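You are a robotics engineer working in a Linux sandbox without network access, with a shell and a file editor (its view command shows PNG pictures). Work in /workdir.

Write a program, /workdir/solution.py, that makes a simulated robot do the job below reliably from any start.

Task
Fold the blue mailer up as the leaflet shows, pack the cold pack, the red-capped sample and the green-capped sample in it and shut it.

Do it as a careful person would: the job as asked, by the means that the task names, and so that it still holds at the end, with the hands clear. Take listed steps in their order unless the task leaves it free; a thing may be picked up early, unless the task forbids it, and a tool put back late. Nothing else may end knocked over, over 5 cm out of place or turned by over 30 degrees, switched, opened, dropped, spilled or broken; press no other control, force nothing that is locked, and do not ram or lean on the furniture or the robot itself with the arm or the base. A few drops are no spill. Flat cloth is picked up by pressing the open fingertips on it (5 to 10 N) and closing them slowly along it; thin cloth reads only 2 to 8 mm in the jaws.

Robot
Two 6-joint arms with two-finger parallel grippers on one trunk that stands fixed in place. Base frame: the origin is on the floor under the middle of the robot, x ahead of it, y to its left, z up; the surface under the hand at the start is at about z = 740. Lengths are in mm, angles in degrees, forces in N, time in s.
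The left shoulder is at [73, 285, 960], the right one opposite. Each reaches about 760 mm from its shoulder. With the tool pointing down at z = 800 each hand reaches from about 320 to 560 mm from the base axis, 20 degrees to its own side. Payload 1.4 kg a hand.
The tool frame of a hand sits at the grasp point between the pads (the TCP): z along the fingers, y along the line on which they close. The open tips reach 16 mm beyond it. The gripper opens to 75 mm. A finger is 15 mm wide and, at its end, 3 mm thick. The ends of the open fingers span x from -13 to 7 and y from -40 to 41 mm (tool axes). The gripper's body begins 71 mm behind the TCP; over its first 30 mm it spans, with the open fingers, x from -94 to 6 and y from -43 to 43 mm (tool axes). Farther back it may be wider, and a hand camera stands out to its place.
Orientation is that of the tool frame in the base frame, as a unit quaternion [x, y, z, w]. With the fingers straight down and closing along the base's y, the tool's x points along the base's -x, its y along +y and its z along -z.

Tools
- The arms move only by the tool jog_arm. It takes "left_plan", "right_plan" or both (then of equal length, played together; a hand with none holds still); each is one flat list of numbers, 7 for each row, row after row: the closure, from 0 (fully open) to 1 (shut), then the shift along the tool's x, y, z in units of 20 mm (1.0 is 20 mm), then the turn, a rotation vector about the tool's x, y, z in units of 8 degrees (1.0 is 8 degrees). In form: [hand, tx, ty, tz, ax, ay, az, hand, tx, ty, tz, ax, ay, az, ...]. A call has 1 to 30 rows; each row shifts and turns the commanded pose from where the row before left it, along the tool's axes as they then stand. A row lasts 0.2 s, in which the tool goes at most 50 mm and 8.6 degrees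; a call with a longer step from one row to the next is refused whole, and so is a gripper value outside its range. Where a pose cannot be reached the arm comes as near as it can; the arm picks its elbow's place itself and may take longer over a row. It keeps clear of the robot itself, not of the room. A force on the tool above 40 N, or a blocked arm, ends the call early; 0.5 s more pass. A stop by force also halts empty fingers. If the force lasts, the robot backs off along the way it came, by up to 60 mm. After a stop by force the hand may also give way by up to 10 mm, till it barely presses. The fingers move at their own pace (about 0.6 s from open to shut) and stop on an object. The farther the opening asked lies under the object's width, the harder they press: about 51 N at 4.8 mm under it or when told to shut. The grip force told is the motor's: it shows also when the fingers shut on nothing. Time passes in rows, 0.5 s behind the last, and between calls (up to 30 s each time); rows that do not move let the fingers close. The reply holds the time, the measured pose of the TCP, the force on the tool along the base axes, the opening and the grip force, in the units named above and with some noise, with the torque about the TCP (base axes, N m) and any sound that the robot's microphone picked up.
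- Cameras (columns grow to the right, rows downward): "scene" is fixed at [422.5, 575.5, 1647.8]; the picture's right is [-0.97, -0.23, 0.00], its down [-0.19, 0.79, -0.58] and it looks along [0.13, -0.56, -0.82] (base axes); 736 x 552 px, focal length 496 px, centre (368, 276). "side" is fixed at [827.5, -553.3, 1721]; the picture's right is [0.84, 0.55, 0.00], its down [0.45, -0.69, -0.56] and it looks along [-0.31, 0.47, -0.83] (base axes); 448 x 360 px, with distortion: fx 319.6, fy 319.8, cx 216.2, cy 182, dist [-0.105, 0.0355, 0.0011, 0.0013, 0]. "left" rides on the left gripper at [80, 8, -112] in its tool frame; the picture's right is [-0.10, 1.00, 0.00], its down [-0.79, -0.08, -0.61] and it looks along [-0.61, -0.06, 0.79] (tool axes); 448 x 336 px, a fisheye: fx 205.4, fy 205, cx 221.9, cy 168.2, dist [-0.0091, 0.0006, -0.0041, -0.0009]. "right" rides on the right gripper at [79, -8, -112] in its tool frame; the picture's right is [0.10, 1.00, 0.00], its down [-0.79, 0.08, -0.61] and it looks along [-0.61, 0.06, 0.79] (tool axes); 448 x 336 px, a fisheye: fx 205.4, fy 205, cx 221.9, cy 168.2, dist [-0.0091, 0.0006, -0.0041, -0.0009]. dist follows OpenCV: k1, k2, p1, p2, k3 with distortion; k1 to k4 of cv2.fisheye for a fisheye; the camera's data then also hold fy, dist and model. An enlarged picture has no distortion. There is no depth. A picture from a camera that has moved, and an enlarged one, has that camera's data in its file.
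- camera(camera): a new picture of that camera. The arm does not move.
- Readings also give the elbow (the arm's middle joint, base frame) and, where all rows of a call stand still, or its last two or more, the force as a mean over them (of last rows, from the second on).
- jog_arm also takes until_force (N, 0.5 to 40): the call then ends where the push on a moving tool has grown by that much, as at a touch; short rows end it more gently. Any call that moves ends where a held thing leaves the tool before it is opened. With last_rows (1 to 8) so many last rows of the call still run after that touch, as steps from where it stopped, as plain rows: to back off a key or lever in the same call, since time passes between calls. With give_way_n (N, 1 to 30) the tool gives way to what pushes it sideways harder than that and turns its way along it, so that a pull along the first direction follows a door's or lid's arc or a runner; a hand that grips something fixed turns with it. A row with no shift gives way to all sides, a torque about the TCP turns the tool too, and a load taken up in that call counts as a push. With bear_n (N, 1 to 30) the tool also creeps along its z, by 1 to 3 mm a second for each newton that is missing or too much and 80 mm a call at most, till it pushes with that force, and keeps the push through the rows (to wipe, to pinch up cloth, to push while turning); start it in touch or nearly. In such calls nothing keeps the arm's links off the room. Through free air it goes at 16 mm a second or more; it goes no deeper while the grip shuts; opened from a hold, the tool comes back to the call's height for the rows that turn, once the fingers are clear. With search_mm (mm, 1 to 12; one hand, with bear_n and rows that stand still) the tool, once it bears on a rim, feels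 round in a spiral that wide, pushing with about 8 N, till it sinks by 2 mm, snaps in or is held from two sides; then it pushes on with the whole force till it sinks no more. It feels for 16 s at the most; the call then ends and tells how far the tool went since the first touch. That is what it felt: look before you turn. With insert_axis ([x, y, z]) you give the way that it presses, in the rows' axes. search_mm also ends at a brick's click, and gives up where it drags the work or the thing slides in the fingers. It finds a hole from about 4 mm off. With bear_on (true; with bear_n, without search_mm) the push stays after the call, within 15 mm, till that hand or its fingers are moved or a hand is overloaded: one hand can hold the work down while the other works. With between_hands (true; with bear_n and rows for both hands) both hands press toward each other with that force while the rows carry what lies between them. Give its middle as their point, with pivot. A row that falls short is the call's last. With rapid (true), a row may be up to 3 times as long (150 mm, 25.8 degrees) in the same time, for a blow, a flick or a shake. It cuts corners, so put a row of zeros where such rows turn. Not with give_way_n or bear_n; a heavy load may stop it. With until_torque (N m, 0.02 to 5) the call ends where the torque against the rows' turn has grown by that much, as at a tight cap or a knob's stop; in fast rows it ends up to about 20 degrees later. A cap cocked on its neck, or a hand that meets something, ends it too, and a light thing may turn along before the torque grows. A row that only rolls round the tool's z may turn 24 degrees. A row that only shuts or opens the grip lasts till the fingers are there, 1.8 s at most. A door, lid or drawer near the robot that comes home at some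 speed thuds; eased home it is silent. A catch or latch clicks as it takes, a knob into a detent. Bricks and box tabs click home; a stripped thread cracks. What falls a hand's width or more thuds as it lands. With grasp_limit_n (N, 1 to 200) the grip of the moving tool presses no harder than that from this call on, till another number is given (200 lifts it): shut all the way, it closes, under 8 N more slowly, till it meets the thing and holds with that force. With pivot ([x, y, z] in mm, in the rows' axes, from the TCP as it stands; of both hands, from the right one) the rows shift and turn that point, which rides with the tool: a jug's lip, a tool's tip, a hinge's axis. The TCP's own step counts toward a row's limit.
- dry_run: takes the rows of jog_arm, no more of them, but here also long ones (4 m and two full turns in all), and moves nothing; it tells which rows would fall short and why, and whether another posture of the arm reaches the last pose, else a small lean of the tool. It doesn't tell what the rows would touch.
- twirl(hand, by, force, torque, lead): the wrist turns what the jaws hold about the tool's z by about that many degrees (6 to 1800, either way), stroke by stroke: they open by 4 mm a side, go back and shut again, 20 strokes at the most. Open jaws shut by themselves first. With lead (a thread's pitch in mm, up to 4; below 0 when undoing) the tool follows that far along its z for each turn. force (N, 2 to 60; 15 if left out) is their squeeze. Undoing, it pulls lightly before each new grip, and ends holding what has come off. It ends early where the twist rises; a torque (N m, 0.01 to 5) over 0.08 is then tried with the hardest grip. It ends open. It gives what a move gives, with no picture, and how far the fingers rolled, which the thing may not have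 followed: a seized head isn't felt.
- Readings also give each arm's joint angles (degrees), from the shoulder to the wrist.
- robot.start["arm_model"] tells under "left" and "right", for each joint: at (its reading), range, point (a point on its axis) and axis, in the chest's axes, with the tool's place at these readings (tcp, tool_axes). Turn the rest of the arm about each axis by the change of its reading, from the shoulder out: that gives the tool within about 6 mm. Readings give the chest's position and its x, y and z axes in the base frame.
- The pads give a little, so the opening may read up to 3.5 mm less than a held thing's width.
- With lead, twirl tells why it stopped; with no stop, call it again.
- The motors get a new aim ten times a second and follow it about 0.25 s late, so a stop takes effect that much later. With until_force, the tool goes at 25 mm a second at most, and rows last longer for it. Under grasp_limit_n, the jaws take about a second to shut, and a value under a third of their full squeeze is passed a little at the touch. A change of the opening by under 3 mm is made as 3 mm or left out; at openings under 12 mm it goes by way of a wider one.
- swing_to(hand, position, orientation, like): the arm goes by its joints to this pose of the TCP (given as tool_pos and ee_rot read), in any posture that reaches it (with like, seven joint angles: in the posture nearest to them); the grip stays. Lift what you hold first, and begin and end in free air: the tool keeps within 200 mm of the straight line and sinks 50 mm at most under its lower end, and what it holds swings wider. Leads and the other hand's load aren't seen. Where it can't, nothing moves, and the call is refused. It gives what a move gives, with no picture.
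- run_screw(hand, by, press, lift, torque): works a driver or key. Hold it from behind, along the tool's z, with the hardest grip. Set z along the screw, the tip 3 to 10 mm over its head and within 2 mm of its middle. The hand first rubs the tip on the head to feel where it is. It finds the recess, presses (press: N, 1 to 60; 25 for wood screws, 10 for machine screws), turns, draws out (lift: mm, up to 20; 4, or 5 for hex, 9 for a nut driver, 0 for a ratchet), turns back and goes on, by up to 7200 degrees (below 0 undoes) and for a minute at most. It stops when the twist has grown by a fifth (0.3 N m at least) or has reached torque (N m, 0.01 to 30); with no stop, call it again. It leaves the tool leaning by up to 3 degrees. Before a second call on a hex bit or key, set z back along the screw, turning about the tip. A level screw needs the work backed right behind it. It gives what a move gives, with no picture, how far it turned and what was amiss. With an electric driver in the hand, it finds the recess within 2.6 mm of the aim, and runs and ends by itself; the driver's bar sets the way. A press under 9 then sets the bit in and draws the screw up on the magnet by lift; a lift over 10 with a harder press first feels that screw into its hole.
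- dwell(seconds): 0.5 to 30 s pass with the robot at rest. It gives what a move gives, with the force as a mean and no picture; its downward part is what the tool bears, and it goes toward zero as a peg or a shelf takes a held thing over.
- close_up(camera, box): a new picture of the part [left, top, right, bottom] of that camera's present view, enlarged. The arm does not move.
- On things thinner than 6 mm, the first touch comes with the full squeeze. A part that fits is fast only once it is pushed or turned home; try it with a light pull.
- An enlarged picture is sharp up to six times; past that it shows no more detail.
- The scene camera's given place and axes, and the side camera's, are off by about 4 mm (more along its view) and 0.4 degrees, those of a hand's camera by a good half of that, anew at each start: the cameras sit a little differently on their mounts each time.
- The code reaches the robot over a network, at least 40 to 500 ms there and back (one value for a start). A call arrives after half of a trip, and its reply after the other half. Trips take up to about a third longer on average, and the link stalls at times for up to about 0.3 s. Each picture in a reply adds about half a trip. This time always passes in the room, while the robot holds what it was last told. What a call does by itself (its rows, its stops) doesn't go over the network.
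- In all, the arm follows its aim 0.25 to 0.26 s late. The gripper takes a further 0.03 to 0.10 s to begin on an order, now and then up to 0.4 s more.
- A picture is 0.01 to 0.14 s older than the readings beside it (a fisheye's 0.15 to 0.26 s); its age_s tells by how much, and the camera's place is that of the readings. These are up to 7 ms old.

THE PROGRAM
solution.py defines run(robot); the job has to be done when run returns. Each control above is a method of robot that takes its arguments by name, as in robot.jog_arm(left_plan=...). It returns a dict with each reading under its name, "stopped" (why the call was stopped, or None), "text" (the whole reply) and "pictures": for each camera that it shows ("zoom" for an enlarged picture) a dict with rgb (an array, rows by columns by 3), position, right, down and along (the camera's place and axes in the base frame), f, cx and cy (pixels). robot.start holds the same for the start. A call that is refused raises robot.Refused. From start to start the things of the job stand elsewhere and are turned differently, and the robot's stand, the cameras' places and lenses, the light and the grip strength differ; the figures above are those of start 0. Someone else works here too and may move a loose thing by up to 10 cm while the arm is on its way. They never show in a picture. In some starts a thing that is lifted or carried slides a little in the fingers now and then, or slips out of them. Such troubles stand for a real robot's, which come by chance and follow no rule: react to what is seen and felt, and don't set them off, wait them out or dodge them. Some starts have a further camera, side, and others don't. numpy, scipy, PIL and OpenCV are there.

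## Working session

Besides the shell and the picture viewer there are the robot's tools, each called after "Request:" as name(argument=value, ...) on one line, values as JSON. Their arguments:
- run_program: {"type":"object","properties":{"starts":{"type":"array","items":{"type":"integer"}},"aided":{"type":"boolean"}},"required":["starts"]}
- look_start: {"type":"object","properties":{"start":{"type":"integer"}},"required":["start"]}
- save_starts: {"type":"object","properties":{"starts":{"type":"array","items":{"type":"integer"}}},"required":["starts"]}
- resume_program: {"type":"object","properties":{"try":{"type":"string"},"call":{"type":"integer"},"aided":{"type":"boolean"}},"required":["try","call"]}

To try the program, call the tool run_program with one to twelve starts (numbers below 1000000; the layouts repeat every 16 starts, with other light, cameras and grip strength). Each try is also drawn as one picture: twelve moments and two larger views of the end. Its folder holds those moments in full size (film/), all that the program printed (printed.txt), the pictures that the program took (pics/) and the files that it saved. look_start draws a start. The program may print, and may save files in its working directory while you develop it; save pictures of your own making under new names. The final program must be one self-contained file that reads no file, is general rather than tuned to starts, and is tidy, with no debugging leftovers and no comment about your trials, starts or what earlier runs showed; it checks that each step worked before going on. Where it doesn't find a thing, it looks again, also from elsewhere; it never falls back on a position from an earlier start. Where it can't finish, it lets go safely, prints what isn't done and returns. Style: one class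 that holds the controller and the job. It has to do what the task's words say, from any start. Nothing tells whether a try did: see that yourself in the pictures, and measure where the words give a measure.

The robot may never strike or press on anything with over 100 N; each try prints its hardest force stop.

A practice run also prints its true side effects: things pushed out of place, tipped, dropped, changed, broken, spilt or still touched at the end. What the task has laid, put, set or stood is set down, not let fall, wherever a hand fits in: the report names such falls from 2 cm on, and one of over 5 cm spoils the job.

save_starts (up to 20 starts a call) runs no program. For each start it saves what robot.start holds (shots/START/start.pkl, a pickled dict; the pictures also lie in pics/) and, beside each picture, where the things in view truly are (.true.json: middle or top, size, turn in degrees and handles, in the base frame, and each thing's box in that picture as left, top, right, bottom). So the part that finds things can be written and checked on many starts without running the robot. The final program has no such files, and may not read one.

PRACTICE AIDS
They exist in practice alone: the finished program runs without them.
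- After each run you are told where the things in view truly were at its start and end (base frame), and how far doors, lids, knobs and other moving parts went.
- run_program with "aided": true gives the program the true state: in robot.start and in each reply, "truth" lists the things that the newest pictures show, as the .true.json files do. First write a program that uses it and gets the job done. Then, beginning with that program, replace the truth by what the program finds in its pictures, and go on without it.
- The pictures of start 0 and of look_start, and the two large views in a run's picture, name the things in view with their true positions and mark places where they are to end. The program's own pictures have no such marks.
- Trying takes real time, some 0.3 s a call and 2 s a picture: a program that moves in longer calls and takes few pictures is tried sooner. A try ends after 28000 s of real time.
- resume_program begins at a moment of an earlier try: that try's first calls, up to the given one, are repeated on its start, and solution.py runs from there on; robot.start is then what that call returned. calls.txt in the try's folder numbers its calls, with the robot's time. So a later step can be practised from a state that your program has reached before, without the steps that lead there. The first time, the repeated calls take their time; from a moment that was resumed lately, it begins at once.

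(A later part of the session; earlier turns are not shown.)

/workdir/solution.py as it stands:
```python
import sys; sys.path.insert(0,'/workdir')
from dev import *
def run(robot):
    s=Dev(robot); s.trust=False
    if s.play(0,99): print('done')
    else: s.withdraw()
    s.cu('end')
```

```bash
cd /workdir && sed -n 1280,1540p mailer.py
```

```text
        def holding(y, height, lean=0, gap=0):
            Q = about(X, lean)
            return self.at(vec(3, y, 3 + height + width / 2 * abs(Q[2, 1])) + Q @ GRIP, Q @ about(Y, -CARRY_PITCH) @ DOWN, gap)

        beside, over = 165 * SIDE[hand], y * .65
        self.go(hand, 120, *self.leg(hand, self.goal[hand], holding(260 * SIDE[hand], 36)), holding(beside, 36))
        self.look(free=OTHER[hand])
        for speed, aims in ((120, [holding(beside, 92)]), (120, [holding(over, 92)]), (80, [holding(over, 26)]),
                            (40, [holding(y, 20, tilt), holding(y, lowest, tilt)])):
            if abs(self.opening(hand) - width) > 6:
                self.load = None
                return
            self.go(hand, speed, *aims)
        gap = self.opening(hand) + play
        self.go(hand, 40, holding(y, lowest, tilt, gap))
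        self.wait(.5)
        self.load = None
        self.go(hand, 60, holding(y - tilt * .3, 20, tilt, gap))
        self.go(hand, 150, holding(over, 50, 0, gap), holding(over, 100, 0, gap))

    def in_box(self, name):
        """Where across the box a thing lies in it; None if neither of two views from above shows it there."""
        hand, side = CARRIER[name], SIDE[CARRIER[name]]
        for place, rise in (((-15, 100 * side, 120), 70), ((-25, 50 * side, 130), 85)):
            self.travel(hand, self.eased(hand, self.at(place, side_tool(side, rise, 60))))
            score, centre, _ = self.match(self.view(hand), name, self.centre + 3 * UP, 70, True)
            x, y, _ = (centre - self.centre) @ self.axes
            if score > SEEN and abs(x) < 40 and abs(y) < 70:
                return y

    def pack(self):
        """Lay the three things side by side, the outer ones first."""
        def stow(name):
            self.inspect(OTHER[CARRIER[name]], {})
            self.pick(name)
            if self.load:
                y = {PACK: 54, RED: -57}.get(name) or (self.packed[PACK] - 26 + self.packed[RED] + 23) / 2
                self.put(name, y, {PACK: 12, RED: -12, GREEN: 0}[name])
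                self.packed[name] = self.in_box(name)

        for name in SIZES:
            self.until(lambda: self.packed.get(name) is not None, partial(stow, name), f"the {name} does not get into the box", 7)
        self.park(HANDS[0])
        self.inspect(HANDS[1], {"lid": (-9, 0, 9)})

    # Shutting the lid

    def on_wing(self, hand, lid, fold, share=0):
        """The aim of a hand on a wing's upper edge, bearing a share of the lid's spring. The hands lean differently, so
        that their wrists pass each other."""
        side, folds, lean = SIDE[hand], {"back": 89, "lid": lid, ("wing", SIDE[hand]): fold}, 37.5 + 4.5 * SIDE[hand]
        (Q, shift), across = lie(("wing", side), folds), lie("lid", folds)[0][:, 0]
        R, place = tool(Q @ vec(-cos(lean), -side * sin(lean), 0), Q[:, 1] * side), shift + Q @ vec(210.5, 136 * side, 0)
        return self.at(place, R, 0, -UP * share * crease(12, lid) / max(40, 62 - place[0]), across * side * crease(6, fold) * (share > 0))

    def on_tuck(self, hand, lid, tuck, lid_torque=0, tuck_torque=0):
        """The aim of a hand on the tuck flap's side, loading the lid's crease and the flap's with these torques."""
        Q, shift = lie("tuck", {"back": 90, "lid": lid, "tuck": tuck})
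        R, force = tool(Q @ vec(-sin(72), -SIDE[hand] * cos(72), 0), Q[:, 1] * SIDE[hand]), UP * (tuck_torque - lid_torque) / (121 * sin(lid))
        return self.at(shift + Q @ vec(301.5, 58 * SIDE[hand], 0), R, 0, force, -LEFT * tuck_torque - np.cross(Q[:, 0] * 46, force))

    def on_wall(self, hand, x, y=91.5, up=0, force=12):
        """The aim of shut fingertips on the top of a side wall, beside the lid."""
        R = side_tool(SIDE[hand], 40, pitch=25 - x / 3)
        return self.at((x, y * SIDE[hand], 76 + extent(R, UP) + up), R, force=-force * UP)

    def fold_wings(self):
        """Pinch both wings, draw the box between the hands, fold the wings, and tip the lid till the walls catch them."""
        lid = self.folds["lid"] + self.folds["back"] - 89
        self.take(HANDS, lambda hand: self.on_wing(hand, lid, 0), 36)
        self.centre, self.yaw = SHUT_PLACE, 0.0
        self.move(40, {hand: [self.on_wing(hand, 0, 0)] for hand in HANDS})
        self.look()
        self.move(40, {hand: [self.on_wing(hand, 0, fold, share=.5) for fold in np.linspace(0, 94, 15)] for hand in HANDS})
        self.move(40, {hand: between(partial(self.on_wing, hand), (0, 94, .5), (42, 97, .5)) for hand in HANDS})
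        self.folds.update({"back": 89, "lid": 42, ("wing", 1): 92, ("wing", -1): 92})
        self.look({"lid": (21, 42, 51)})
        if self.folds["lid"] < 32:
            raise RuntimeError("the wings do not go in between the walls")

    def leave_wing(self, hand):
        self.go(hand, 40, self.on_wing(hand, 42, 91))
        self.let_go(hand, 14)
        aside = self.shifted(hand, (0, 80 * SIDE[hand], 15))
        self.go(hand, 150, aside._replace(axes=about(Y, 25) @ aside.axes))

    def anchor(self, hand, x=44):
        """Hold the box down by the top of a side wall; the fingertips come in under the lid's height, but clear of the wall."""
        on_wall = partial(self.on_wall, hand, x)

        def seated():
            miss = (self.pose(hand)[0] - on_wall(91.5, -3).tip) @ self.axes
            return norm(miss) < 9 and abs(miss[1]) < 6

        def press():
            if self.goal[hand].wrench.any():
                self.inspect(hand, {})
            self.travel(hand, on_wall(115, 18, 0))
            low = max(0, self.goal[hand].tip[2] - self.pose(hand)[0][2])
            self.go(hand, 40, on_wall(100, 10 + low, 0), on_wall(98, 5 + low, 0), on_wall(91.5, 3 + low, 0), on_wall(force=0), on_wall())

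        self.until(seated, press, "the box cannot be held down")

    def draw_back(self):
        """If the box has left the place where it is shut, draw it back there by its side walls."""
        def draw():
            for hand in HANDS:
                self.anchor(hand, 0)
            self.drag(SHUT_PLACE, partial(self.on_wall, x=0))

        self.until(lambda: norm(self.centre - SHUT_PLACE) < 25 and abs(self.yaw) < 10, draw, "the box does not slide back")

    def crease_lid(self):
        """Take the lid over by the tuck flap, crease it with the wings inside, and give the flap a first bend."""
        hand, other = HANDS[::-1]
        on_tuck = partial(self.on_tuck, hand)

        def bend():
            lid, tuck = self.folds["lid"], self.folds["tuck"]
            if not .8 < self.opening(hand) < 7:
                self.draw_back()
                self.take([hand], lambda _: on_tuck(lid, tuck), 40)
            self.anchor(other)
            self.braced(hand, 35, *between(on_tuck, (lid, tuck, crease(12, lid, 44), 0), (min(lid, 55), 20, 0, 280), (34, 47, -150, 330)))
            self.wait(5)
            self.braced(hand, 35, *between(on_tuck, (34, 47, -150, 330), (46, 24, 100, 0)))
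            self.let_go(hand, 40)
            self.inspect(hand, {"lid": (24, 44, 72), "tuck": (0, 20, 45)})

        self.go(other, 40, self.on_wing(other, 42, 94, share=1))
        self.leave_wing(hand)
        self.take([hand], lambda _: on_tuck(41, 0), 40)
        self.go(hand, 40, on_tuck(42, 0, 220))
        self.leave_wing(other)
        self.inspect(other, {"lid": (30, 42, 51)})
        self.go(hand, 35, *between(on_tuck, (42, 0, 220), (70, 0, 380)))
        self.folds["lid"] = 70
        self.look({"lid": (52, 70, 79)}, other)
        self.until(lambda: self.folds["tuck"] > 12, bend, "the tuck flap does not bend")

    def crease_tuck(self):
        """Fold the tuck flap over by its edge, with the sloping backs of the shut fingers."""
        hand, other = HANDS[::-1]

        def on_edge(lid, tuck, tuck_torque=0, lid_torque=0, clear=0):
            Q, shift = lie("tuck", {"back": 90, "lid": lid, "tuck": tuck})
            R, normal = about(Y, -np.interp(lid + tuck, (70, 155), (12, 36))) @ DOWN, tuck_torque / 65
            along = np.clip((normal * (65 + 121 * cos(tuck)) - lid_torque) / (121 * sin(tuck) + 1), -normal, 3 * normal)
            place = shift + Q @ vec(320.5, -64 * SIDE[hand], -1.5) + R @ vec(16.3 + .74 * clear, 0, 11.8 - .67 * clear)
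            return self.at(place, R, 0, Q[:, 2] * normal - Q[:, 0] * along)

        def push():
            self.draw_back()
            lid, tuck = self.folds["lid"], self.folds["tuck"]
            self.travel(hand, on_edge(lid, tuck, clear=22))
            self.anchor(other)
            self.go(hand, 40, on_edge(lid, tuck, clear=2))
            self.braced(hand, 35, *between(on_edge, (lid, tuck, 0, 0), (lid + 1, tuck + 3, 120, 150), (lid + 2, tuck + 18, 190, 150),
                                           (48, max(60, tuck + 22), 210, 150), (48, 85, 210, 100), (46, 111, 220, 0)))
            self.wait(3)
            self.braced(hand, 35, *(on_edge(46, tuck, 220 * max(0, tuck - 70) / 38, clear=(108 - tuck) * .15)
                                    for tuck in np.linspace(108, 50, 8)))
            self.inspect(hand, {"lid": (24, 46, 72), "tuck": (9, 63, 84)})

        self.until(lambda: self.folds["tuck"] > 48, push, "the tuck flap does not stay folded")

    def shut_lid(self):
        """With one finger on the tuck flap and one on the lid, steer the flap in behind the front wall; press the lid home."""
        hand, other = HANDS[::-1]

        def spanning(pitch):
            across = vec(cos(pitch), 0, sin(pitch))
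            return across, np.cross(across, LEFT), turn(across * -32 * SIDE[hand]) @ tool(np.cross(LEFT, across), LEFT * SIDE[hand])

        def astride(lid, tuck, pitch, tuck_torque=0, lid_torque=0, spare=75, up=0):
            folds = {"back": 89, "lid": lid, "tuck": tuck}
            (L, origin), (Q, shift), (across, above, R) = lie("lid", folds), lie("tuck", folds), spanning(pitch)
            place = shift + Q @ vec(293.5, -50 * SIDE[hand], -1.5)
            gap = min(75, spare - (1.5 + (place - origin) @ L[:, 2]) / (across @ L[:, 2]))
            return self.at(place + across * gap / 2 + above * (up + 3), R, gap, Q[:, 2] * tuck_torque / 38 + L[:, 2] * lid_torque / 97)

        def on_lid(lid, force, pitch, gap):
            (L, origin), (across, above, R) = lie("lid", {"back": 89, "lid": lid}), spanning(pitch)
            return self.at(origin + L @ vec(231.5, -50 * SIDE[hand], -1.5) - across * gap / 2 + 3 * above, R, gap, L[:, 2] * force)

        def steer(lid, tuck):
            self.anchor(other)
            self.travel(hand, astride(lid, tuck, 20, up=40))
            self.go(hand, 60, astride(lid, tuck, 20, up=8))
            keys = ((lid, tuck, 20, 0, 0, 75), (lid, tuck + 3, 20, 60, 0, 75), (lid + 1, 85, 22, 130, 0, 75), (lid + 1, 100, 25, 165, 0, 60),
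                    (lid + 1, 113, 30, 200, 0, 20), (lid + 1, 113, 30, 200, 0, 0), (lid + 6, 113, 35, 200, 250, 0),
                    (60, 113, 42, 200, 300, 0), (68, 112, 48, 190, 330, 0))
            for pair in zip(keys, keys[1:]):
                self.braced(hand, 35, *between(astride, *pair))
            gap = self.goal[hand].gap
            self.braced(hand, 35, *between(on_lid, (68, 3.5, 48, gap), (69, 3.5, 35, gap + 14), (70, 3.5, 20, 72), (78, 4, 20, 72)))
            self.folds.update(lid=78, tuck=100)
            self.go(other, 40, self.shifted(other), self.shifted(other, (0, 25 * SIDE[other], 20)))
            self.park(other)

        def shut():
            if self.folds["lid"] < 68:
                self.draw_back()
                steer(self.folds["lid"], self.folds["tuck"])
            else:
                self.travel(hand, on_lid(self.folds["lid"] - 10, 0, 20, 72))
            self.go(hand, 35, *between(on_lid, (self.folds["lid"], 4, 20, 72), (90, 7, 20, 72), (90, 12, 20, 72)))
            self.wait(8)
            high = self.pose(hand)[0][2] - self.goal[hand].tip[2] > 2
            self.lift_off(hand, 40)
            self.inspect(hand, {"lid": (36, 90, 96), "tuck": (54, 90, 114)})
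            if high:
                self.folds["lid"] = min(self.folds["lid"], 82)

        self.until(lambda: self.folds["back"] + self.folds["lid"] > 173, shut, "the lid does not stay shut")
        if self.folds["tuck"] < 78:
            raise RuntimeError("the tuck flap is not inside the box")

    # The job

    def steps(self):
        return (("find the mailer and the things", self.survey), ("slide the blank into reach", self.slide),
                ("raise the front wall", self.raise_front), ("fold the ears", self.fold_ears),
                ("raise the side walls", self.raise_sides), ("raise the back wall", self.raise_back),
                ("roll the inner walls", self.roll_sides), ("pack the three things", self.pack),
                ("fold the wings", self.fold_wings), ("crease the lid", self.crease_lid),
                ("fold the tuck flap", self.crease_tuck), ("shut the lid", self.shut_lid))

    def withdraw(self):
        """Put back a carried thing, let go of the card and take the hands away, as far as that can be done."""
        def release(hand):
            gap, backs = min(75, self.opening(hand) + 16), range(0, 121, 15)
            aims = [self.shifted(hand, back=back, gap=gap) for back in backs]
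            self.let_go(hand, gap, backs[np.minimum(np.minimum(self.clearance(hand, aims), 8), 9 * self.solve(hand, aims)[1]).argmax()])

        with suppress(RuntimeError, self.robot.Refused):
            if self.load:
                hand, above, down = self.load
                self.travel(hand, above, 120, 40)
                self.go(hand, 40, down)
        for act in (release, self.park):
            for hand in HANDS:
                with suppress(RuntimeError, self.robot.Refused):
                    act(hand)

    def run(self):
        steps = self.steps()
        for k, (_, step) in enumerate(steps):
            try:
                step()
            except (RuntimeError, ValueError, self.robot.Refused) as trouble:
                self.withdraw()
                print(f"Stopped because {trouble}. Not done:", ", ".join(name for name, _ in steps[k:]))
                return
        print("The mailer is folded, packed and shut.")


def run(robot):
    Mailer(robot).run()
```

```bash
cd /workdir && cp mailer.py solution.py && python3 -c "import ast;ast.parse(open('solution.py').read())"
```

```text
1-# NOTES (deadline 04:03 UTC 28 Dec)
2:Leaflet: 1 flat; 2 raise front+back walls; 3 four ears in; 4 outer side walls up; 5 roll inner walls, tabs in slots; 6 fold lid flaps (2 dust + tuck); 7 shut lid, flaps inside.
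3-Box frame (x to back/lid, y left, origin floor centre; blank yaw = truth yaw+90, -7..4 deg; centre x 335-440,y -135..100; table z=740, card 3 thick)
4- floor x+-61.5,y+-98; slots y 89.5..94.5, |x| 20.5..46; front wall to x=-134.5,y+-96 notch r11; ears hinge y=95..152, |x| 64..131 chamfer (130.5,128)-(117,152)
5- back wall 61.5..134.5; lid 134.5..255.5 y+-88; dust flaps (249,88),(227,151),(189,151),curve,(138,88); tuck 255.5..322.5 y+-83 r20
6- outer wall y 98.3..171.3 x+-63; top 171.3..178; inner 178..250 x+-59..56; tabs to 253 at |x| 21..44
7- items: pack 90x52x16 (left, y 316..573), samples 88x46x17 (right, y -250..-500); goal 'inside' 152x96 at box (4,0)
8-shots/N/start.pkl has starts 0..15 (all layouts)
--
```

Request:
run_program(starts=[300,301,302,303,304,305,306,307,308,309,310,311])

```text
start 300: the program ran to its end; ended at 1292 s after 522 calls; force stops 0; side effects: none; picture: runs/120_start300/film.png
truly, at the start (base frame, mm): blue mailer middle [349.0, -89.0, 741.0], turned -90.0 degrees; cold pack middle [356.0, 345.0, 748.0], turned 66.0 degrees; blue mailer inside top [353.0, -89.0, 743.0], turned -90.0 degrees; red-capped sample middle [306.0, -451.0, 748.0], turned 17.0 degrees; green-capped sample middle [457.0, -411.0, 748.0], turned -46.0 degrees; blue mailer right wall top middle [349.0, -264.0, 741.0], turned to 0.0 degrees (shut 90.0, open 0.0); blue mailer right front ear middle [252.0, -212.0, 741.0], turned to -0.0 degrees (shut 90.0, open 0.0); blue mailer right inner wall middle [349.0, -303.0, 741.0], turned to 0.0 degrees (shut 90.0, open 0.0); blue mailer right outer wall middle [349.0, -224.0, 741.0], turned to 0.0 degrees (shut 90.0, open 0.0); blue mailer right back ear middle [446.0, -212.0, 741.0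], turned to 0.0 degrees (shut 90.0, open 0.0); blue mailer front wall middle [251.0, -89.0, 741.0], turned to 0.0 degrees (shut 90.0, open 0.0); blue mailer left inner wall middle [349.0, 125.0, 741.0], turned to 0.0 degrees (shut 90.0, open 0.0); blue mailer left wall top middle [349.0, 86.0, 741.0], turned to 0.0 degrees (shut 90.0, open 0.0); blue mailer back wall middle [447.0, -89.0, 741.0], turned to -0.0 degrees (shut 90.0, open 0.0); blue mailer left outer wall middle [349.0, 46.0, 741.0], turned to 0.0 degrees (shut 90.0, open 0.0); blue mailer right lid wing middle [544.0, -203.0, 741.0], turned to 0.0 degrees (shut 90.0, open 0.0)
truly, at the end (base frame, mm): blue mailer middle [457.0, -27.0, 741.0], turned -89.0 degrees; cold pack middle [460.0, 27.0, 751.0], turned 0.0 degrees; blue mailer inside top [461.0, -27.0, 743.0], turned -89.0 degrees; red-capped sample middle [458.0, -84.0, 751.0], turned 4.0 degrees; green-capped sample middle [453.0, -31.0, 751.0], turned 4.0 degrees; blue mailer right wall top middle [460.0, -122.0, 815.0], turned to 89.7 degrees (shut 90.0, open 0.0); blue mailer left wall top middle [455.0, 68.0, 815.0], turned to 83.0 degrees (shut 90.0, open 0.0); blue mailer right outer wall middle [460.0, -126.0, 778.0], turned to 89.6 degrees (shut 90.0, open 0.0); blue mailer left outer wall middle [455.0, 71.0, 778.0], turned to 89.7 degrees (shut 90.0, open 0.0); blue mailer right front ear middle [426.0, -123.0, 777.0], turned to 89.6 degrees (shut 90.0, open 0.0); blue mailer right inner wall middle [460.0, -119.0, 779.0], turned to 90.0 degrees (shut 90.0, open 0.0); blue mailer right lid wing middle [461.0, -114.0, 785.0], turned to 89.0 degrees (shut 90.0, open 0.0); blue mailer left inner wall middle [455.0, 64.0, 779.0],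 turned to 96.7 degrees (shut 90.0, open 0.0); blue mailer right back ear middle [493.0, -121.0, 776.0], turned to 89.6 degrees (shut 90.0, open 0.0); blue mailer left front ear middle [421.0, 67.0, 777.0], turned to 89.6 degrees (shut 90.0, open 0.0); blue mailer left lid wing middle [457.0, 60.0, 785.0], turned to 88.8 degrees (shut 90.0, open 0.0)
truly, parts that move: blue mailer right wall top turns from 90 (shut) to 0 (open) degrees: 0 at the start, -1 to 92 on the way, 89.7 at the end; blue mailer right front ear turns from 90 (shut) to 0 (open) degrees: -0 at the start, -24.6 to 160.5 on the way, 89.6 at the end; blue mailer right inner wall turns from 90 (shut) to 0 (open) degrees: 0 at the start, -2.7 to 127.8 on the way, 90 at the end; blue mailer right outer wall turns from 90 (shut) to 0 (open) degrees: 0 at the start, 0 to 90.4 on the way, 89.6 at the end; blue mailer right back ear turns from 90 (shut) to 0 (open) degrees: 0 at the start, 0 to 157 on the way, 89.6 at the end; blue mailer front wall turns from 90 (shut) to 0 (open) degrees: 0 at the start, 0 to 144.5 on the way, 89.3 at the end; blue mailer left inner wall turns from 90 (shut) to 0 (open) degrees: 0 at the start, -3.4 to 135.2 on the way, 96.7 at the end; blue mailer left wall top turns from 90 (shut) to 0 (open) degrees: 0 at the start, 0 to 86.2 on the way, 83 at the end
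The mailer is folded, packed and shut.

start 301: the program ran to its end; ended at 945 s after 477 calls; force stops 0; side effects: none; picture: runs/120_start301/film.png
truly, at the start (base frame, mm): blue mailer middle [387.0, -120.0, 741.0], turned -97.0 degrees; cold pack middle [419.0, 316.0, 748.0], turned -108.0 degrees; blue mailer inside top [391.0, -120.0, 743.0], turned -97.0 degrees; red-capped sample middle [350.0, -458.0, 748.0], turned 19.0 degrees; green-capped sample middle [500.0, -476.0, 748.0], turned -80.0 degrees; blue mailer left front ear middle [305.0, 14.0, 741.0], turned to -0.0 degrees (shut 90.0, open 0.0); blue mailer left outer wall middle [403.0, 15.0, 741.0], turned to 0.0 degrees (shut 90.0, open 0.0); blue mailer left wall top middle [408.0, 54.0, 741.0], turned to 0.0 degrees (shut 90.0, open 0.0); blue mailer front wall middle [290.0, -108.0, 741.0], turned to 0.0 degrees (shut 90.0, open 0.0); blue mailer left inner wall middle [412.0, 93.0, 741.0], turned to 0.0 degrees (shut 90.0, open 0.0); blue mailer right front ear middle [276.0, -230.0, 741.0], turned to -0.0 degrees (shut 90.0, open 0.0); blue mailer right outer wall middle [371.0, -254.0, 741.0], turned to 0.0 degrees (shut 90.0, open 0.0); blue mailer right wall top middle [366.0, -293.0, 741.0], turned to 0.0 degrees (shut 90.0, open 0.0); blue mailer right inner wall middle [361.0, -332.0, 741.0], turned to 0.0 degrees (shut 90.0, open 0.0); blue mailer left back ear middle [497.0, -9.0, 741.0], turned to 0.0 degrees (shut 90.0, open 0.0); blue mailer right back ear middle [468.0, -253.0, 741.0], turned to 0.0 degrees (shut 90.0, open 0.0)
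truly, at the end (base frame, mm): blue mailer middle [454.0, -27.0, 741.0], turned -88.0 degrees; cold pack middle [455.0, 27.0, 751.0], turned -179.0 degrees; blue mailer inside top [458.0, -27.0, 743.0], turned -88.0 degrees; red-capped sample middle [454.0, -83.0, 751.0], turned 4.0 degrees; green-capped sample middle [450.0, -31.0, 751.0], turned 2.0 degrees; blue mailer right wall top middle [457.0, -122.0, 815.0], turned to 88.6 degrees (shut 90.0, open 0.0); blue mailer left wall top middle [451.0, 68.0, 815.0], turned to 88.9 degrees (shut 90.0, open 0.0); blue mailer right outer wall middle [457.0, -126.0, 778.0], turned to 89.6 degrees (shut 90.0, open 0.0); blue mailer left outer wall middle [451.0, 71.0, 778.0], turned to 89.7 degrees (shut 90.0, open 0.0); blue mailer right front ear middle [422.0, -123.0, 777.0], turned to 89.5 degrees (shut 90.0, open 0.0); blue mailer right inner wall middle [456.0, -119.0, 779.0], turned to 90.9 degrees (shut 90.0, open 0.0); blue mailer right lid wing middle [458.0, -115.0, 785.0], turned to 89.1 degrees (shut 90.0, open 0.0); blue mailer left inner wall middle [451.0, 65.0, 779.0], turned to 91.4 degrees (shut 90.0, open 0.0); blue mailer left lid wing middle [453.0, 61.0, 785.0], turned to 88.2 degrees (shut 90.0, open 0.0); blue mailer left front ear middle [417.0, 67.0, 777.0], turned to 89.6 degrees (shut 90.0, open 0.0); blue mailer left back ear middle [484.0, 69.0, 776.0], turned to 89.6 degrees (shut 90.0, open 0.0)
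truly, parts that move: blue mailer left front ear turns from 90 (shut) to 0 (open) degrees: -0 at the start, -20.8 to 159 on the way, 89.6 at the end; blue mailer left outer wall turns from 90 (shut) to 0 (open) degrees: 0 at the start, 0 to 90.4 on the way, 89.7 at the end; blue mailer left wall top turns from 90 (shut) to 0 (open) degrees: 0 at the start, -0.3 to 91.4 on the way, 88.9 at the end; blue mailer front wall turns from 90 (shut) to 0 (open) degrees: 0 at the start, 0 to 144.2 on the way, 89.4 at the end; blue mailer left inner wall turns from 90 (shut) to 0 (open) degrees: 0 at the start, -1.6 to 134.1 on the way, 91.4 at the end; blue mailer right front ear turns from 90 (shut) to 0 (open) degrees: -0 at the start, -23.7 to 160.3 on the way, 89.5 at the end; blue mailer right outer wall turns from 90 (shut) to 0 (open) degrees: 0 at the start, 0 to 90.3 on the way, 89.6 at the end; blue mailer right wall top turns from 90 (shut) to 0 (open) degrees: 0 at the start, -0.5 to 98.8 on the way, 88.6 at the end
The mailer is folded, packed and shut.

start 302: the program ran to its end; ended at 1125 s after 497 calls; force stops 0; side effects: none; picture: runs/120_start302/film.png
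truly, at the start (base frame, mm): blue mailer middle [399.0, 61.0, 741.0], turned -90.0 degrees; cold pack middle [414.0, 467.0, 748.0], turned -167.0 degrees; blue mailer inside top [403.0, 61.0, 743.0], turned -90.0 degrees; red-capped sample middle [379.0, -332.0, 748.0], turned 162.0 degrees; green-capped sample middle [510.0, -280.0, 748.0], turned 34.0 degrees; blue mailer left front ear middle [302.0, 184.0, 741.0], turned to -0.0 degrees (shut 90.0, open 0.0); blue mailer front wall middle [301.0, 61.0, 741.0], turned to 0.0 degrees (shut 90.0, open 0.0); blue mailer left outer wall middle [399.0, 196.0, 741.0], turned to 0.0 degrees (shut 90.0, open 0.0); blue mailer left wall top middle [399.0, 236.0, 741.0], turned to 0.0 degrees (shut 90.0, open 0.0); blue mailer left inner wall middle [399.0, 275.0, 741.0], turned to 0.0 degrees (shut 90.0, open 0.0); blue mailer left back ear middle [496.0, 184.0, 741.0], turned to 0.0 degrees (shut 90.0, open 0.0); blue mailer right front ear middle [302.0, -62.0, 741.0], turned to -0.0 degrees (shut 90.0, open 0.0); blue mailer back wall middle [497.0, 61.0, 741.0], turned to -0.0 degrees (shut 90.0, open 0.0); blue mailer right outer wall middle [399.0, -74.0, 741.0], turned to 0.0 degrees (shut 90.0, open 0.0); blue mailer right wall top middle [399.0, -114.0, 741.0], turned to 0.0 degrees (shut 90.0, open 0.0); blue mailer left lid wing middle [593.0, 176.0, 741.0], turned to 0.0 degrees (shut 90.0, open 0.0)
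truly, at the end (base frame, mm): blue mailer middle [463.0, -24.0, 741.0], turned -87.0 degrees; cold pack middle [460.0, 30.0, 751.0], turned -178.0 degrees; blue mailer inside top [467.0, -24.0, 743.0], turned -87.0 degrees; red-capped sample middle [469.0, -82.0, 751.0], turned -174.0 degrees; blue mailer right wall top middle [467.0, -119.0, 815.0], turned to 86.1 degrees (shut 90.0, open 0.0); blue mailer left wall top middle [458.0, 71.0, 814.0], turned to 92.0 degrees (shut 90.0, open 0.0); blue mailer right outer wall middle [467.0, -123.0, 778.0], turned to 89.7 degrees (shut 90.0, open 0.0); blue mailer left outer wall middle [458.0, 74.0, 778.0], turned to 89.7 degrees (shut 90.0, open 0.0); blue mailer right front ear middle [433.0, -121.0, 777.0], turned to 89.6 degrees (shut 90.0, open 0.0); blue mailer right inner wall middle [467.0, -116.0, 779.0], turned to 93.7 degrees (shut 90.0, open 0.0); blue mailer right lid wing middle [468.0, -112.0, 785.0], turned to 88.8 degrees (shut 90.0, open 0.0); blue mailer left back ear middle [491.0, 72.0, 776.0], turned to 89.6 degrees (shut 90.0, open 0.0); blue mailer left inner wall middle [458.0, 67.0, 778.0], turned to 88.1 degrees (shut 90.0, open 0.0); blue mailer left lid wing middle [460.0, 63.0, 785.0], turned to 88.5 degrees (shut 90.0, open 0.0); blue mailer left front ear middle [424.0, 69.0, 777.0], turned to 89.6 degrees (shut 90.0, open 0.0); blue mailer right back ear middle [500.0, -118.0, 776.0], turned to 89.6 degrees (shut 90.0, open 0.0)
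truly, parts that move: blue mailer left front ear turns from 90 (shut) to 0 (open) degrees: -0 at the start, -22.7 to 155.6 on the way, 89.6 at the end; blue mailer front wall turns from 90 (shut) to 0 (open) degrees: 0 at the start, 0 to 143.7 on the way, 89.3 at the end; blue mailer left outer wall turns from 90 (shut) to 0 (open) degrees: 0 at the start, 0 to 90.3 on the way, 89.7 at the end; blue mailer left wall top turns from 90 (shut) to 0 (open) degrees: 0 at the start, -0.4 to 99.5 on the way, 92 at the end; blue mailer left inner wall turns from 90 (shut) to 0 (open) degrees: 0 at the start, -3.6 to 110.3 on the way, 88.1 at the end; blue mailer left back ear turns from 90 (shut) to 0 (open) degrees: 0 at the start, 0 to 160.2 on the way, 89.6 at the end; blue mailer right front ear turns from 90 (shut) to 0 (open) degrees: -0 at the start, -19.9 to 155.1 on the way, 89.6 at the end; blue mailer back wall turns from 90 (shut) to 0 (open) degrees: -0 at the start, -0 to 91.1 on the way, 90.7 at the end
The mailer is folded, packed and shut.

start 303: the program ran to its end; ended at 990 s after 478 calls; force stops 0; side effects: none; picture: runs/120_start303/film.png
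truly, at the start (base frame, mm): blue mailer middle [337.0, 49.0, 741.0], turned -86.0 degrees; cold pack middle [365.0, 479.0, 748.0], turned 94.0 degrees; blue mailer inside top [341.0, 50.0, 743.0], turned -86.0 degrees; red-capped sample middle [335.0, -305.0, 748.0], turned -29.0 degrees; green-capped sample middle [443.0, -265.0, 748.0], turned 97.0 degrees; blue mailer right front ear middle [248.0, -79.0, 741.0], turned to -0.0 degrees (shut 90.0, open 0.0); blue mailer front wall middle [239.0, 43.0, 741.0], turned to 0.0 degrees (shut 90.0, open 0.0); blue mailer left front ear middle [232.0, 165.0, 741.0], turned to -0.0 degrees (shut 90.0, open 0.0); blue mailer right outer wall middle [346.0, -85.0, 741.0], turned to 0.0 degrees (shut 90.0, open 0.0); blue mailer right wall top middle [348.0, -125.0, 741.0], turned to 0.0 degrees (shut 90.0, open 0.0); blue mailer left outer wall middle [328.0, 184.0, 741.0], turned to 0.0 degrees (shut 90.0, open 0.0); blue mailer right inner wall middle [351.0, -164.0, 741.0], turned to 0.0 degrees (shut 90.0, open 0.0); blue mailer left wall top middle [325.0, 224.0, 741.0], turned to 0.0 degrees (shut 90.0, open 0.0); blue mailer left inner wall middle [323.0, 263.0, 741.0], turned to 0.0 degrees (shut 90.0, open 0.0); blue mailer right back ear middle [441.0, -67.0, 741.0], turned to 0.0 degrees (shut 90.0, open 0.0); blue mailer back wall middle [435.0, 56.0, 741.0], turned to -0.0 degrees (shut 90.0, open 0.0)
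truly, at the end (base frame, mm): blue mailer middle [471.0, -20.0, 741.0], turned -88.0 degrees; cold pack middle [471.0, 35.0, 751.0], turned -1.0 degrees; blue mailer inside top [475.0, -20.0, 743.0], turned -88.0 degrees; red-capped sample middle [475.0, -80.0, 751.0], turned 2.0 degrees; green-capped sample middle [470.0, -25.0, 751.0], turned -177.0 degrees; blue mailer left wall top middle [468.0, 75.0, 814.0], turned to 93.4 degrees (shut 90.0, open 0.0); blue mailer right wall top middle [474.0, -115.0, 815.0], turned to 87.6 degrees (shut 90.0, open 0.0); blue mailer left outer wall middle [468.0, 79.0, 778.0], turned to 89.7 degrees (shut 90.0, open 0.0); blue mailer right outer wall middle [474.0, -118.0, 778.0], turned to 89.6 degrees (shut 90.0, open 0.0); blue mailer left front ear middle [434.0, 74.0, 777.0], turned to 89.6 degrees (shut 90.0, open 0.0); blue mailer left inner wall middle [468.0, 72.0, 778.0], turned to 86.8 degrees (shut 90.0, open 0.0); blue mailer left lid wing middle [470.0, 68.0, 785.0], turned to 88.4 degrees (shut 90.0, open 0.0); blue mailer left back ear middle [502.0, 76.0, 776.0], turned to 89.6 degrees (shut 90.0, open 0.0); blue mailer right front ear middle [440.0, -116.0, 777.0], turned to 89.6 degrees (shut 90.0, open 0.0); blue mailer right inner wall middle [474.0, -112.0, 779.0], turned to 92.3 degrees (shut 90.0, open 0.0); blue mailer right lid wing middle [475.0, -107.0, 785.0], turned to 88.7 degrees (shut 90.0, open 0.0)
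truly, parts that move: blue mailer right front ear turns from 90 (shut) to 0 (open) degrees: -0 at the start, -18.6 to 156.5 on the way, 89.6 at the end; blue mailer front wall turns from 90 (shut) to 0 (open) degrees: 0 at the start, 0 to 143.3 on the way, 89.3 at the end; blue mailer left front ear turns from 90 (shut) to 0 (open) degrees: -0 at the start, -21.7 to 161.8 on the way, 89.6 at the end; blue mailer right outer wall turns from 90 (shut) to 0 (open) degrees: 0 at the start, 0 to 90.3 on the way, 89.6 at the end; blue mailer right wall top turns from 90 (shut) to 0 (open) degrees: 0 at the start, 0 to 91.4 on the way, 87.6 at the end; blue mailer left outer wall turns from 90 (shut) to 0 (open) degrees: 0 at the start, 0 to 90.3 on the way, 89.7 at the end; blue mailer right inner wall turns from 90 (shut) to 0 (open) degrees: 0 at the start, -2.1 to 133.7 on the way, 92.3 at the end; blue mailer left wall top turns from 90 (shut) to 0 (open) degrees: 0 at the start, 0 to 99.5 on the way, 93.4 at the end
The mailer is folded, packed and shut.

start 304: the program ran to its end; ended at 1046 s after 487 calls; force stops 0; side effects: none; picture: runs/120_start304/film.png
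truly, at the start (base frame, mm): blue mailer middle [435.0, -135.0, 741.0], turned -94.0 degrees; cold pack middle [475.0, 343.0, 748.0], turned 33.0 degrees; blue mailer inside top [439.0, -135.0, 743.0], turned -94.0 degrees; red-capped sample middle [439.0, -497.0, 748.0], turned 157.0 degrees; green-capped sample middle [550.0, -421.0, 748.0], turned 62.0 degrees; blue mailer right wall top middle [423.0, -309.0, 741.0], turned to 0.0 degrees (shut 90.0, open 0.0); blue mailer right inner wall middle [420.0, -348.0, 741.0], turned to 0.0 degrees (shut 90.0, open 0.0); blue mailer left front ear middle [347.0, -6.0, 741.0], turned to -0.0 degrees (shut 90.0, open 0.0); blue mailer right front ear middle [330.0, -250.0, 741.0], turned to -0.0 degrees (shut 90.0, open 0.0); blue mailer right outer wall middle [425.0, -269.0, 741.0], turned to 0.0 degrees (shut 90.0, open 0.0); blue mailer front wall middle [337.0, -128.0, 741.0], turned to 0.0 degrees (shut 90.0, open 0.0); blue mailer left outer wall middle [444.0, 0.0, 741.0], turned to 0.0 degrees (shut 90.0, open 0.0); blue mailer right back ear middle [523.0, -264.0, 741.0], turned to 0.0 degrees (shut 90.0, open 0.0); blue mailer left wall top middle [447.0, 40.0, 741.0], turned to 0.0 degrees (shut 90.0, open 0.0); blue mailer left inner wall middle [450.0, 79.0, 741.0], turned to 0.0 degrees (shut 90.0, open 0.0); blue mailer back wall middle [533.0, -141.0, 741.0], turned to -0.0 degrees (shut 90.0, open 0.0)
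truly, at the end (base frame, mm): blue mailer middle [465.0, -15.0, 741.0], turned -87.0 degrees; cold pack middle [468.0, 40.0, 751.0], turned 1.0 degrees; blue mailer inside top [469.0, -15.0, 743.0], turned -87.0 degrees; green-capped sample middle [463.0, -19.0, 751.0], turned 2.0 degrees; blue mailer right wall top middle [469.0, -111.0, 814.0], turned to 90.8 degrees (shut 90.0, open 0.0); blue mailer left wall top middle [461.0, 80.0, 815.0], turned to 88.2 degrees (shut 90.0, open 0.0); blue mailer right outer wall middle [470.0, -114.0, 778.0], turned to 89.6 degrees (shut 90.0, open 0.0); blue mailer right front ear middle [435.0, -112.0, 777.0], turned to 89.5 degrees (shut 90.0, open 0.0); blue mailer left outer wall middle [460.0, 83.0, 778.0], turned to 89.7 degrees (shut 90.0, open 0.0); blue mailer right inner wall middle [469.0, -107.0, 778.0], turned to 88.6 degrees (shut 90.0, open 0.0); blue mailer right lid wing middle [471.0, -103.0, 785.0], turned to 89.2 degrees (shut 90.0, open 0.0); blue mailer right back ear middle [503.0, -109.0, 776.0], turned to 89.6 degrees (shut 90.0, open 0.0); blue mailer left inner wall middle [461.0, 76.0, 779.0], turned to 92.1 degrees (shut 90.0, open 0.0); blue mailer left lid wing middle [463.0, 72.0, 785.0], turned to 88.2 degrees (shut 90.0, open 0.0); blue mailer left back ear middle [494.0, 81.0, 776.0], turned to 89.6 degrees (shut 90.0, open 0.0); blue mailer left front ear middle [426.0, 78.0, 777.0], turned to 89.6 degrees (shut 90.0, open 0.0)
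truly, parts that move: blue mailer right wall top turns from 90 (shut) to 0 (open) degrees: 0 at the start, -0.6 to 99.3 on the way, 90.8 at the end; blue mailer right inner wall turns from 90 (shut) to 0 (open) degrees: 0 at the start, -2.6 to 110.6 on the way, 88.6 at the end; blue mailer left front ear turns from 90 (shut) to 0 (open) degrees: -0 at the start, -21.9 to 160.6 on the way, 89.6 at the end; blue mailer right front ear turns from 90 (shut) to 0 (open) degrees: -0 at the start, -24.7 to 156.6 on the way, 89.5 at the end; blue mailer right outer wall turns from 90 (shut) to 0 (open) degrees: 0 at the start, 0 to 90.3 on the way, 89.6 at the end; blue mailer front wall turns from 90 (shut) to 0 (open) degrees: 0 at the start, 0 to 144.5 on the way, 89.3 at the end; blue mailer left outer wall turns from 90 (shut) to 0 (open) degrees: 0 at the start, 0 to 90.4 on the way, 89.7 at the end; blue mailer right back ear turns from 90 (shut) to 0 (open) degrees: 0 at the start, 0 to 157.4 on the way, 89.6 at the end
The mailer is folded, packed and shut.

start 305: the program ran to its end; ended at 960 s after 484 calls; force stops 0; side effects: none; picture: runs/120_start305/film.png
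truly, at the start (base frame, mm): blue mailer middle [337.0, 86.0, 741.0], turned -97.0 degrees; cold pack middle [350.0, 490.0, 748.0], turned 12.0 degrees; blue mailer inside top [341.0, 85.0, 743.0], turned -97.0 degrees; red-capped sample middle [312.0, -253.0, 748.0], turned -87.0 degrees; green-capped sample middle [413.0, -283.0, 748.0], turned 36.0 degrees; blue mailer right front ear middle [226.0, -24.0, 741.0], turned to -0.0 degrees (shut 90.0, open 0.0); blue mailer left front ear middle [255.0, 219.0, 741.0], turned to -0.0 degrees (shut 90.0, open 0.0); blue mailer right outer wall middle [321.0, -48.0, 741.0], turned to 0.0 degrees (shut 90.0, open 0.0); blue mailer right wall top middle [316.0, -88.0, 741.0], turned to 0.0 degrees (shut 90.0, open 0.0); blue mailer left outer wall middle [353.0, 220.0, 741.0], turned to 0.0 degrees (shut 90.0, open 0.0); blue mailer front wall middle [240.0, 98.0, 741.0], turned to 0.0 degrees (shut 90.0, open 0.0); blue mailer right inner wall middle [311.0, -127.0, 741.0], turned to 0.0 degrees (shut 90.0, open 0.0); blue mailer left wall top middle [357.0, 260.0, 741.0], turned to 0.0 degrees (shut 90.0, open 0.0); blue mailer left inner wall middle [362.0, 299.0, 741.0], turned to 0.0 degrees (shut 90.0, open 0.0); blue mailer left back ear middle [447.0, 196.0, 741.0], turned to 0.0 degrees (shut 90.0, open 0.0); blue mailer right back ear middle [418.0, -47.0, 741.0], turned to 0.0 degrees (shut 90.0, open 0.0)
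truly, at the end (base frame, mm): blue mailer middle [436.0, -44.0, 741.0], turned -94.0 degrees; cold pack middle [444.0, 13.0, 751.0], turned -5.0 degrees; blue mailer inside top [440.0, -44.0, 743.0], turned -94.0 degrees; red-capped sample middle [433.0, -103.0, 751.0], turned 179.0 degrees; green-capped sample middle [435.0, -47.0, 751.0], turned -5.0 degrees; blue mailer right wall top middle [429.0, -139.0, 815.0], turned to 84.9 degrees (shut 90.0, open 0.0); blue mailer left wall top middle [443.0, 51.0, 815.0], turned to 90.2 degrees (shut 90.0, open 0.0); blue mailer right outer wall middle [429.0, -142.0, 778.0], turned to 89.7 degrees (shut 90.0, open 0.0); blue mailer left outer wall middle [443.0, 55.0, 778.0], turned to 89.6 degrees (shut 90.0, open 0.0); blue mailer left front ear middle [409.0, 54.0, 777.0], turned to 89.6 degrees (shut 90.0, open 0.0); blue mailer right inner wall middle [429.0, -135.0, 779.0], turned to 95.1 degrees (shut 90.0, open 0.0); blue mailer right front ear middle [395.0, -136.0, 777.0], turned to 89.6 degrees (shut 90.0, open 0.0); blue mailer right lid wing middle [431.0, -131.0, 785.0], turned to 88.6 degrees (shut 90.0, open 0.0); blue mailer right back ear middle [462.0, -141.0, 776.0], turned to 89.6 degrees (shut 90.0, open 0.0); blue mailer left inner wall middle [443.0, 48.0, 779.0], turned to 89.6 degrees (shut 90.0, open 0.0); blue mailer left lid wing middle [444.0, 44.0, 785.0], turned to 88.8 degrees (shut 90.0, open 0.0)
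truly, parts that move: blue mailer right front ear turns from 90 (shut) to 0 (open) degrees: -0 at the start, -21.9 to 161.8 on the way, 89.6 at the end; blue mailer left front ear turns from 90 (shut) to 0 (open) degrees: -0 at the start, -24.7 to 158.2 on the way, 89.6 at the end; blue mailer right outer wall turns from 90 (shut) to 0 (open) degrees: 0 at the start, 0 to 90.4 on the way, 89.7 at the end; blue mailer right wall top turns from 90 (shut) to 0 (open) degrees: 0 at the start, -1.3 to 89.5 on the way, 84.9 at the end; blue mailer left outer wall turns from 90 (shut) to 0 (open) degrees: 0 at the start, 0 to 90.3 on the way, 89.6 at the end; blue mailer front wall turns from 90 (shut) to 0 (open) degrees: 0 at the start, 0 to 144.5 on the way, 89.4 at the end; blue mailer right inner wall turns from 90 (shut) to 0 (open) degrees: 0 at the start, -0.2 to 134.9 on the way, 95.1 at the end; blue mailer left wall top turns from 90 (shut) to 0 (open) degrees: 0 at the start, -1.2 to 98.3 on the way, 90.2 at the end
The mailer is folded, packed and shut.

start 306: the program ran to its end; ended at 1051 s after 511 calls; force stops 0; side effects: none; picture: runs/120_start306/film.png
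truly, at the start (base frame, mm): blue mailer middle [335.0, -49.0, 741.0], turned -90.0 degrees; cold pack middle [361.0, 420.0, 748.0], turned 158.0 degrees; blue mailer inside top [339.0, -49.0, 743.0], turned -90.0 degrees; red-capped sample middle [276.0, -379.0, 748.0], turned 153.0 degrees; green-capped sample middle [388.0, -424.0, 748.0], turned -179.0 degrees; blue mailer right front ear middle [237.0, -171.0, 741.0], turned to -0.0 degrees (shut 90.0, open 0.0); blue mailer right outer wall middle [334.0, -184.0, 741.0], turned to 0.0 degrees (shut 90.0, open 0.0); blue mailer left front ear middle [239.0, 74.0, 741.0], turned to -0.0 degrees (shut 90.0, open 0.0); blue mailer right wall top middle [334.0, -224.0, 741.0], turned to 0.0 degrees (shut 90.0, open 0.0); blue mailer front wall middle [237.0, -48.0, 741.0], turned to 0.0 degrees (shut 90.0, open 0.0); blue mailer left outer wall middle [336.0, 86.0, 741.0], turned to 0.0 degrees (shut 90.0, open 0.0); blue mailer right inner wall middle [334.0, -263.0, 741.0], turned to 0.0 degrees (shut 90.0, open 0.0); blue mailer left wall top middle [336.0, 126.0, 741.0], turned to 0.0 degrees (shut 90.0, open 0.0); blue mailer right back ear middle [431.0, -172.0, 741.0], turned to 0.0 degrees (shut 90.0, open 0.0); blue mailer left inner wall middle [336.0, 165.0, 741.0], turned to 0.0 degrees (shut 90.0, open 0.0); blue mailer left back ear middle [432.0, 73.0, 741.0], turned to 0.0 degrees (shut 90.0, open 0.0)
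truly, at the end (base frame, mm): blue mailer middle [454.0, -29.0, 741.0], turned -90.0 degrees; cold pack middle [455.0, 25.0, 751.0], turned -180.0 degrees; blue mailer inside top [458.0, -29.0, 743.0], turned -90.0 degrees; red-capped sample middle [454.0, -86.0, 751.0], turned -179.0 degrees; green-capped sample middle [452.0, -33.0, 751.0], turned 179.0 degrees; blue mailer left wall top middle [454.0, 66.0, 814.0], turned to 90.7 degrees (shut 90.0, open 0.0); blue mailer right wall top middle [455.0, -125.0, 815.0], turned to 90.3 degrees (shut 90.0, open 0.0); blue mailer left outer wall middle [454.0, 69.0, 778.0], turned to 89.7 degrees (shut 90.0, open 0.0); blue mailer right outer wall middle [455.0, -128.0, 778.0], turned to 89.6 degrees (shut 90.0, open 0.0); blue mailer left front ear middle [420.0, 65.0, 777.0], turned to 89.6 degrees (shut 90.0, open 0.0); blue mailer left inner wall middle [454.0, 62.0, 778.0], turned to 89.4 degrees (shut 90.0, open 0.0); blue mailer left lid wing middle [455.0, 58.0, 785.0], turned to 88.5 degrees (shut 90.0, open 0.0); blue mailer left back ear middle [487.0, 66.0, 776.0], turned to 89.6 degrees (shut 90.0, open 0.0); blue mailer right front ear middle [421.0, -125.0, 777.0], turned to 89.5 degrees (shut 90.0, open 0.0); blue mailer right inner wall middle [455.0, -121.0, 778.0], turned to 89.2 degrees (shut 90.0, open 0.0); blue mailer right lid wing middle [456.0, -117.0, 785.0], turned to 89.1 degrees (shut 90.0, open 0.0)
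truly, parts that move: blue mailer right front ear turns from 90 (shut) to 0 (open) degrees: -0 at the start, -23.5 to 158.5 on the way, 89.5 at the end; blue mailer right outer wall turns from 90 (shut) to 0 (open) degrees: 0 at the start, 0 to 90.3 on the way, 89.6 at the end; blue mailer left front ear turns from 90 (shut) to 0 (open) degrees: -0 at the start, -20.3 to 165.3 on the way, 89.6 at the end; blue mailer right wall top turns from 90 (shut) to 0 (open) degrees: 0 at the start, -0.8 to 99.5 on the way, 90.3 at the end; blue mailer front wall turns from 90 (shut) to 0 (open) degrees: 0 at the start, 0 to 144 on the way, 89.4 at the end; blue mailer left outer wall turns from 90 (shut) to 0 (open) degrees: 0 at the start, 0 to 90.3 on the way, 89.7 at the end; blue mailer right inner wall turns from 90 (shut) to 0 (open) degrees: 0 at the start, -2.7 to 110 on the way, 89.2 at the end; blue mailer left wall top turns from 90 (shut) to 0 (open) degrees: 0 at the start, 0 to 94.8 on the way, 90.7 at the end
The mailer is folded, packed and shut.

start 307: the program ran to its end; ended at 967 s after 479 calls; force stops 1, the hardest at 40 N; side effects: none; picture: runs/120_start307/film.png
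truly, at the start (base frame, mm): blue mailer middle [399.0, -39.0, 741.0], turned -90.0 degrees; cold pack middle [390.0, 330.0, 748.0], turned 72.0 degrees; blue mailer inside top [403.0, -39.0, 743.0], turned -90.0 degrees; red-capped sample middle [358.0, -443.0, 748.0], turned -125.0 degrees; green-capped sample middle [490.0, -440.0, 748.0], turned 93.0 degrees; blue mailer left front ear middle [302.0, 84.0, 741.0], turned to -0.0 degrees (shut 90.0, open 0.0); blue mailer right inner wall middle [399.0, -253.0, 741.0], turned to 0.0 degrees (shut 90.0, open 0.0); blue mailer front wall middle [301.0, -39.0, 741.0], turned to 0.0 degrees (shut 90.0, open 0.0); blue mailer right wall top middle [399.0, -214.0, 741.0], turned to 0.0 degrees (shut 90.0, open 0.0); blue mailer right front ear middle [302.0, -162.0, 741.0], turned to -0.0 degrees (shut 90.0, open 0.0); blue mailer right outer wall middle [399.0, -174.0, 741.0], turned to 0.0 degrees (shut 90.0, open 0.0); blue mailer left outer wall middle [399.0, 96.0, 741.0], turned to 0.0 degrees (shut 90.0, open 0.0); blue mailer left wall top middle [399.0, 136.0, 741.0], turned to 0.0 degrees (shut 90.0, open 0.0); blue mailer left inner wall middle [399.0, 175.0, 741.0], turned to 0.0 degrees (shut 90.0, open 0.0); blue mailer right back ear middle [496.0, -162.0, 741.0], turned to 0.0 degrees (shut 90.0, open 0.0); blue mailer left back ear middle [496.0, 84.0, 741.0], turned to 0.0 degrees (shut 90.0, open 0.0)
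truly, at the end (base frame, mm): blue mailer middle [447.0, -24.0, 741.0], turned -89.0 degrees; cold pack middle [446.0, 30.0, 751.0], turned 1.0 degrees; blue mailer inside top [451.0, -24.0, 743.0], turned -89.0 degrees; red-capped sample middle [448.0, -80.0, 751.0], turned -178.0 degrees; green-capped sample middle [445.0, -26.0, 751.0], turned -179.0 degrees; blue mailer right wall top middle [447.0, -119.0, 815.0], turned to 89.0 degrees (shut 90.0, open 0.0); blue mailer left wall top middle [446.0, 71.0, 815.0], turned to 87.6 degrees (shut 90.0, open 0.0); blue mailer right outer wall middle [447.0, -122.0, 778.0], turned to 89.6 degrees (shut 90.0, open 0.0); blue mailer left outer wall middle [446.0, 75.0, 778.0], turned to 89.7 degrees (shut 90.0, open 0.0); blue mailer right front ear middle [413.0, -119.0, 777.0], turned to 89.5 degrees (shut 90.0, open 0.0); blue mailer right inner wall middle [447.0, -115.0, 779.0], turned to 90.5 degrees (shut 90.0, open 0.0); blue mailer right lid wing middle [449.0, -111.0, 785.0], turned to 89.1 degrees (shut 90.0, open 0.0); blue mailer left front ear middle [412.0, 71.0, 777.0], turned to 89.6 degrees (shut 90.0, open 0.0); blue mailer right back ear middle [481.0, -119.0, 776.0], turned to 89.6 degrees (shut 90.0, open 0.0); blue mailer left inner wall middle [446.0, 68.0, 779.0], turned to 92.7 degrees (shut 90.0, open 0.0); blue mailer left lid wing middle [447.0, 64.0, 785.0], turned to 88.3 degrees (shut 90.0, open 0.0)
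truly, parts that move: blue mailer left front ear turns from 90 (shut) to 0 (open) degrees: -0 at the start, -16.4 to 160.1 on the way, 89.6 at the end; blue mailer right inner wall turns from 90 (shut) to 0 (open) degrees: 0 at the start, -3.4 to 106.6 on the way, 90.5 at the end; blue mailer front wall turns from 90 (shut) to 0 (open) degrees: 0 at the start, 0 to 142.6 on the way, 89.3 at the end; blue mailer right wall top turns from 90 (shut) to 0 (open) degrees: 0 at the start, -0.6 to 99.4 on the way, 89 at the end; blue mailer right front ear turns from 90 (shut) to 0 (open) degrees: -0 at the start, -19.9 to 160.2 on the way, 89.5 at the end; blue mailer right outer wall turns from 90 (shut) to 0 (open) degrees: 0 at the start, 0 to 90.3 on the way, 89.6 at the end; blue mailer left outer wall turns from 90 (shut) to 0 (open) degrees: 0 at the start, 0 to 90.4 on the way, 89.7 at the end; blue mailer left wall top turns from 90 (shut) to 0 (open) degrees: 0 at the start, -0.5 to 90.5 on the way, 87.6 at the end
The mailer is folded, packed and shut.

start 308: the program ran to its end; ended at 1175 s after 491 calls; force stops 0; side effects: none; picture: runs/120_start308/film.png
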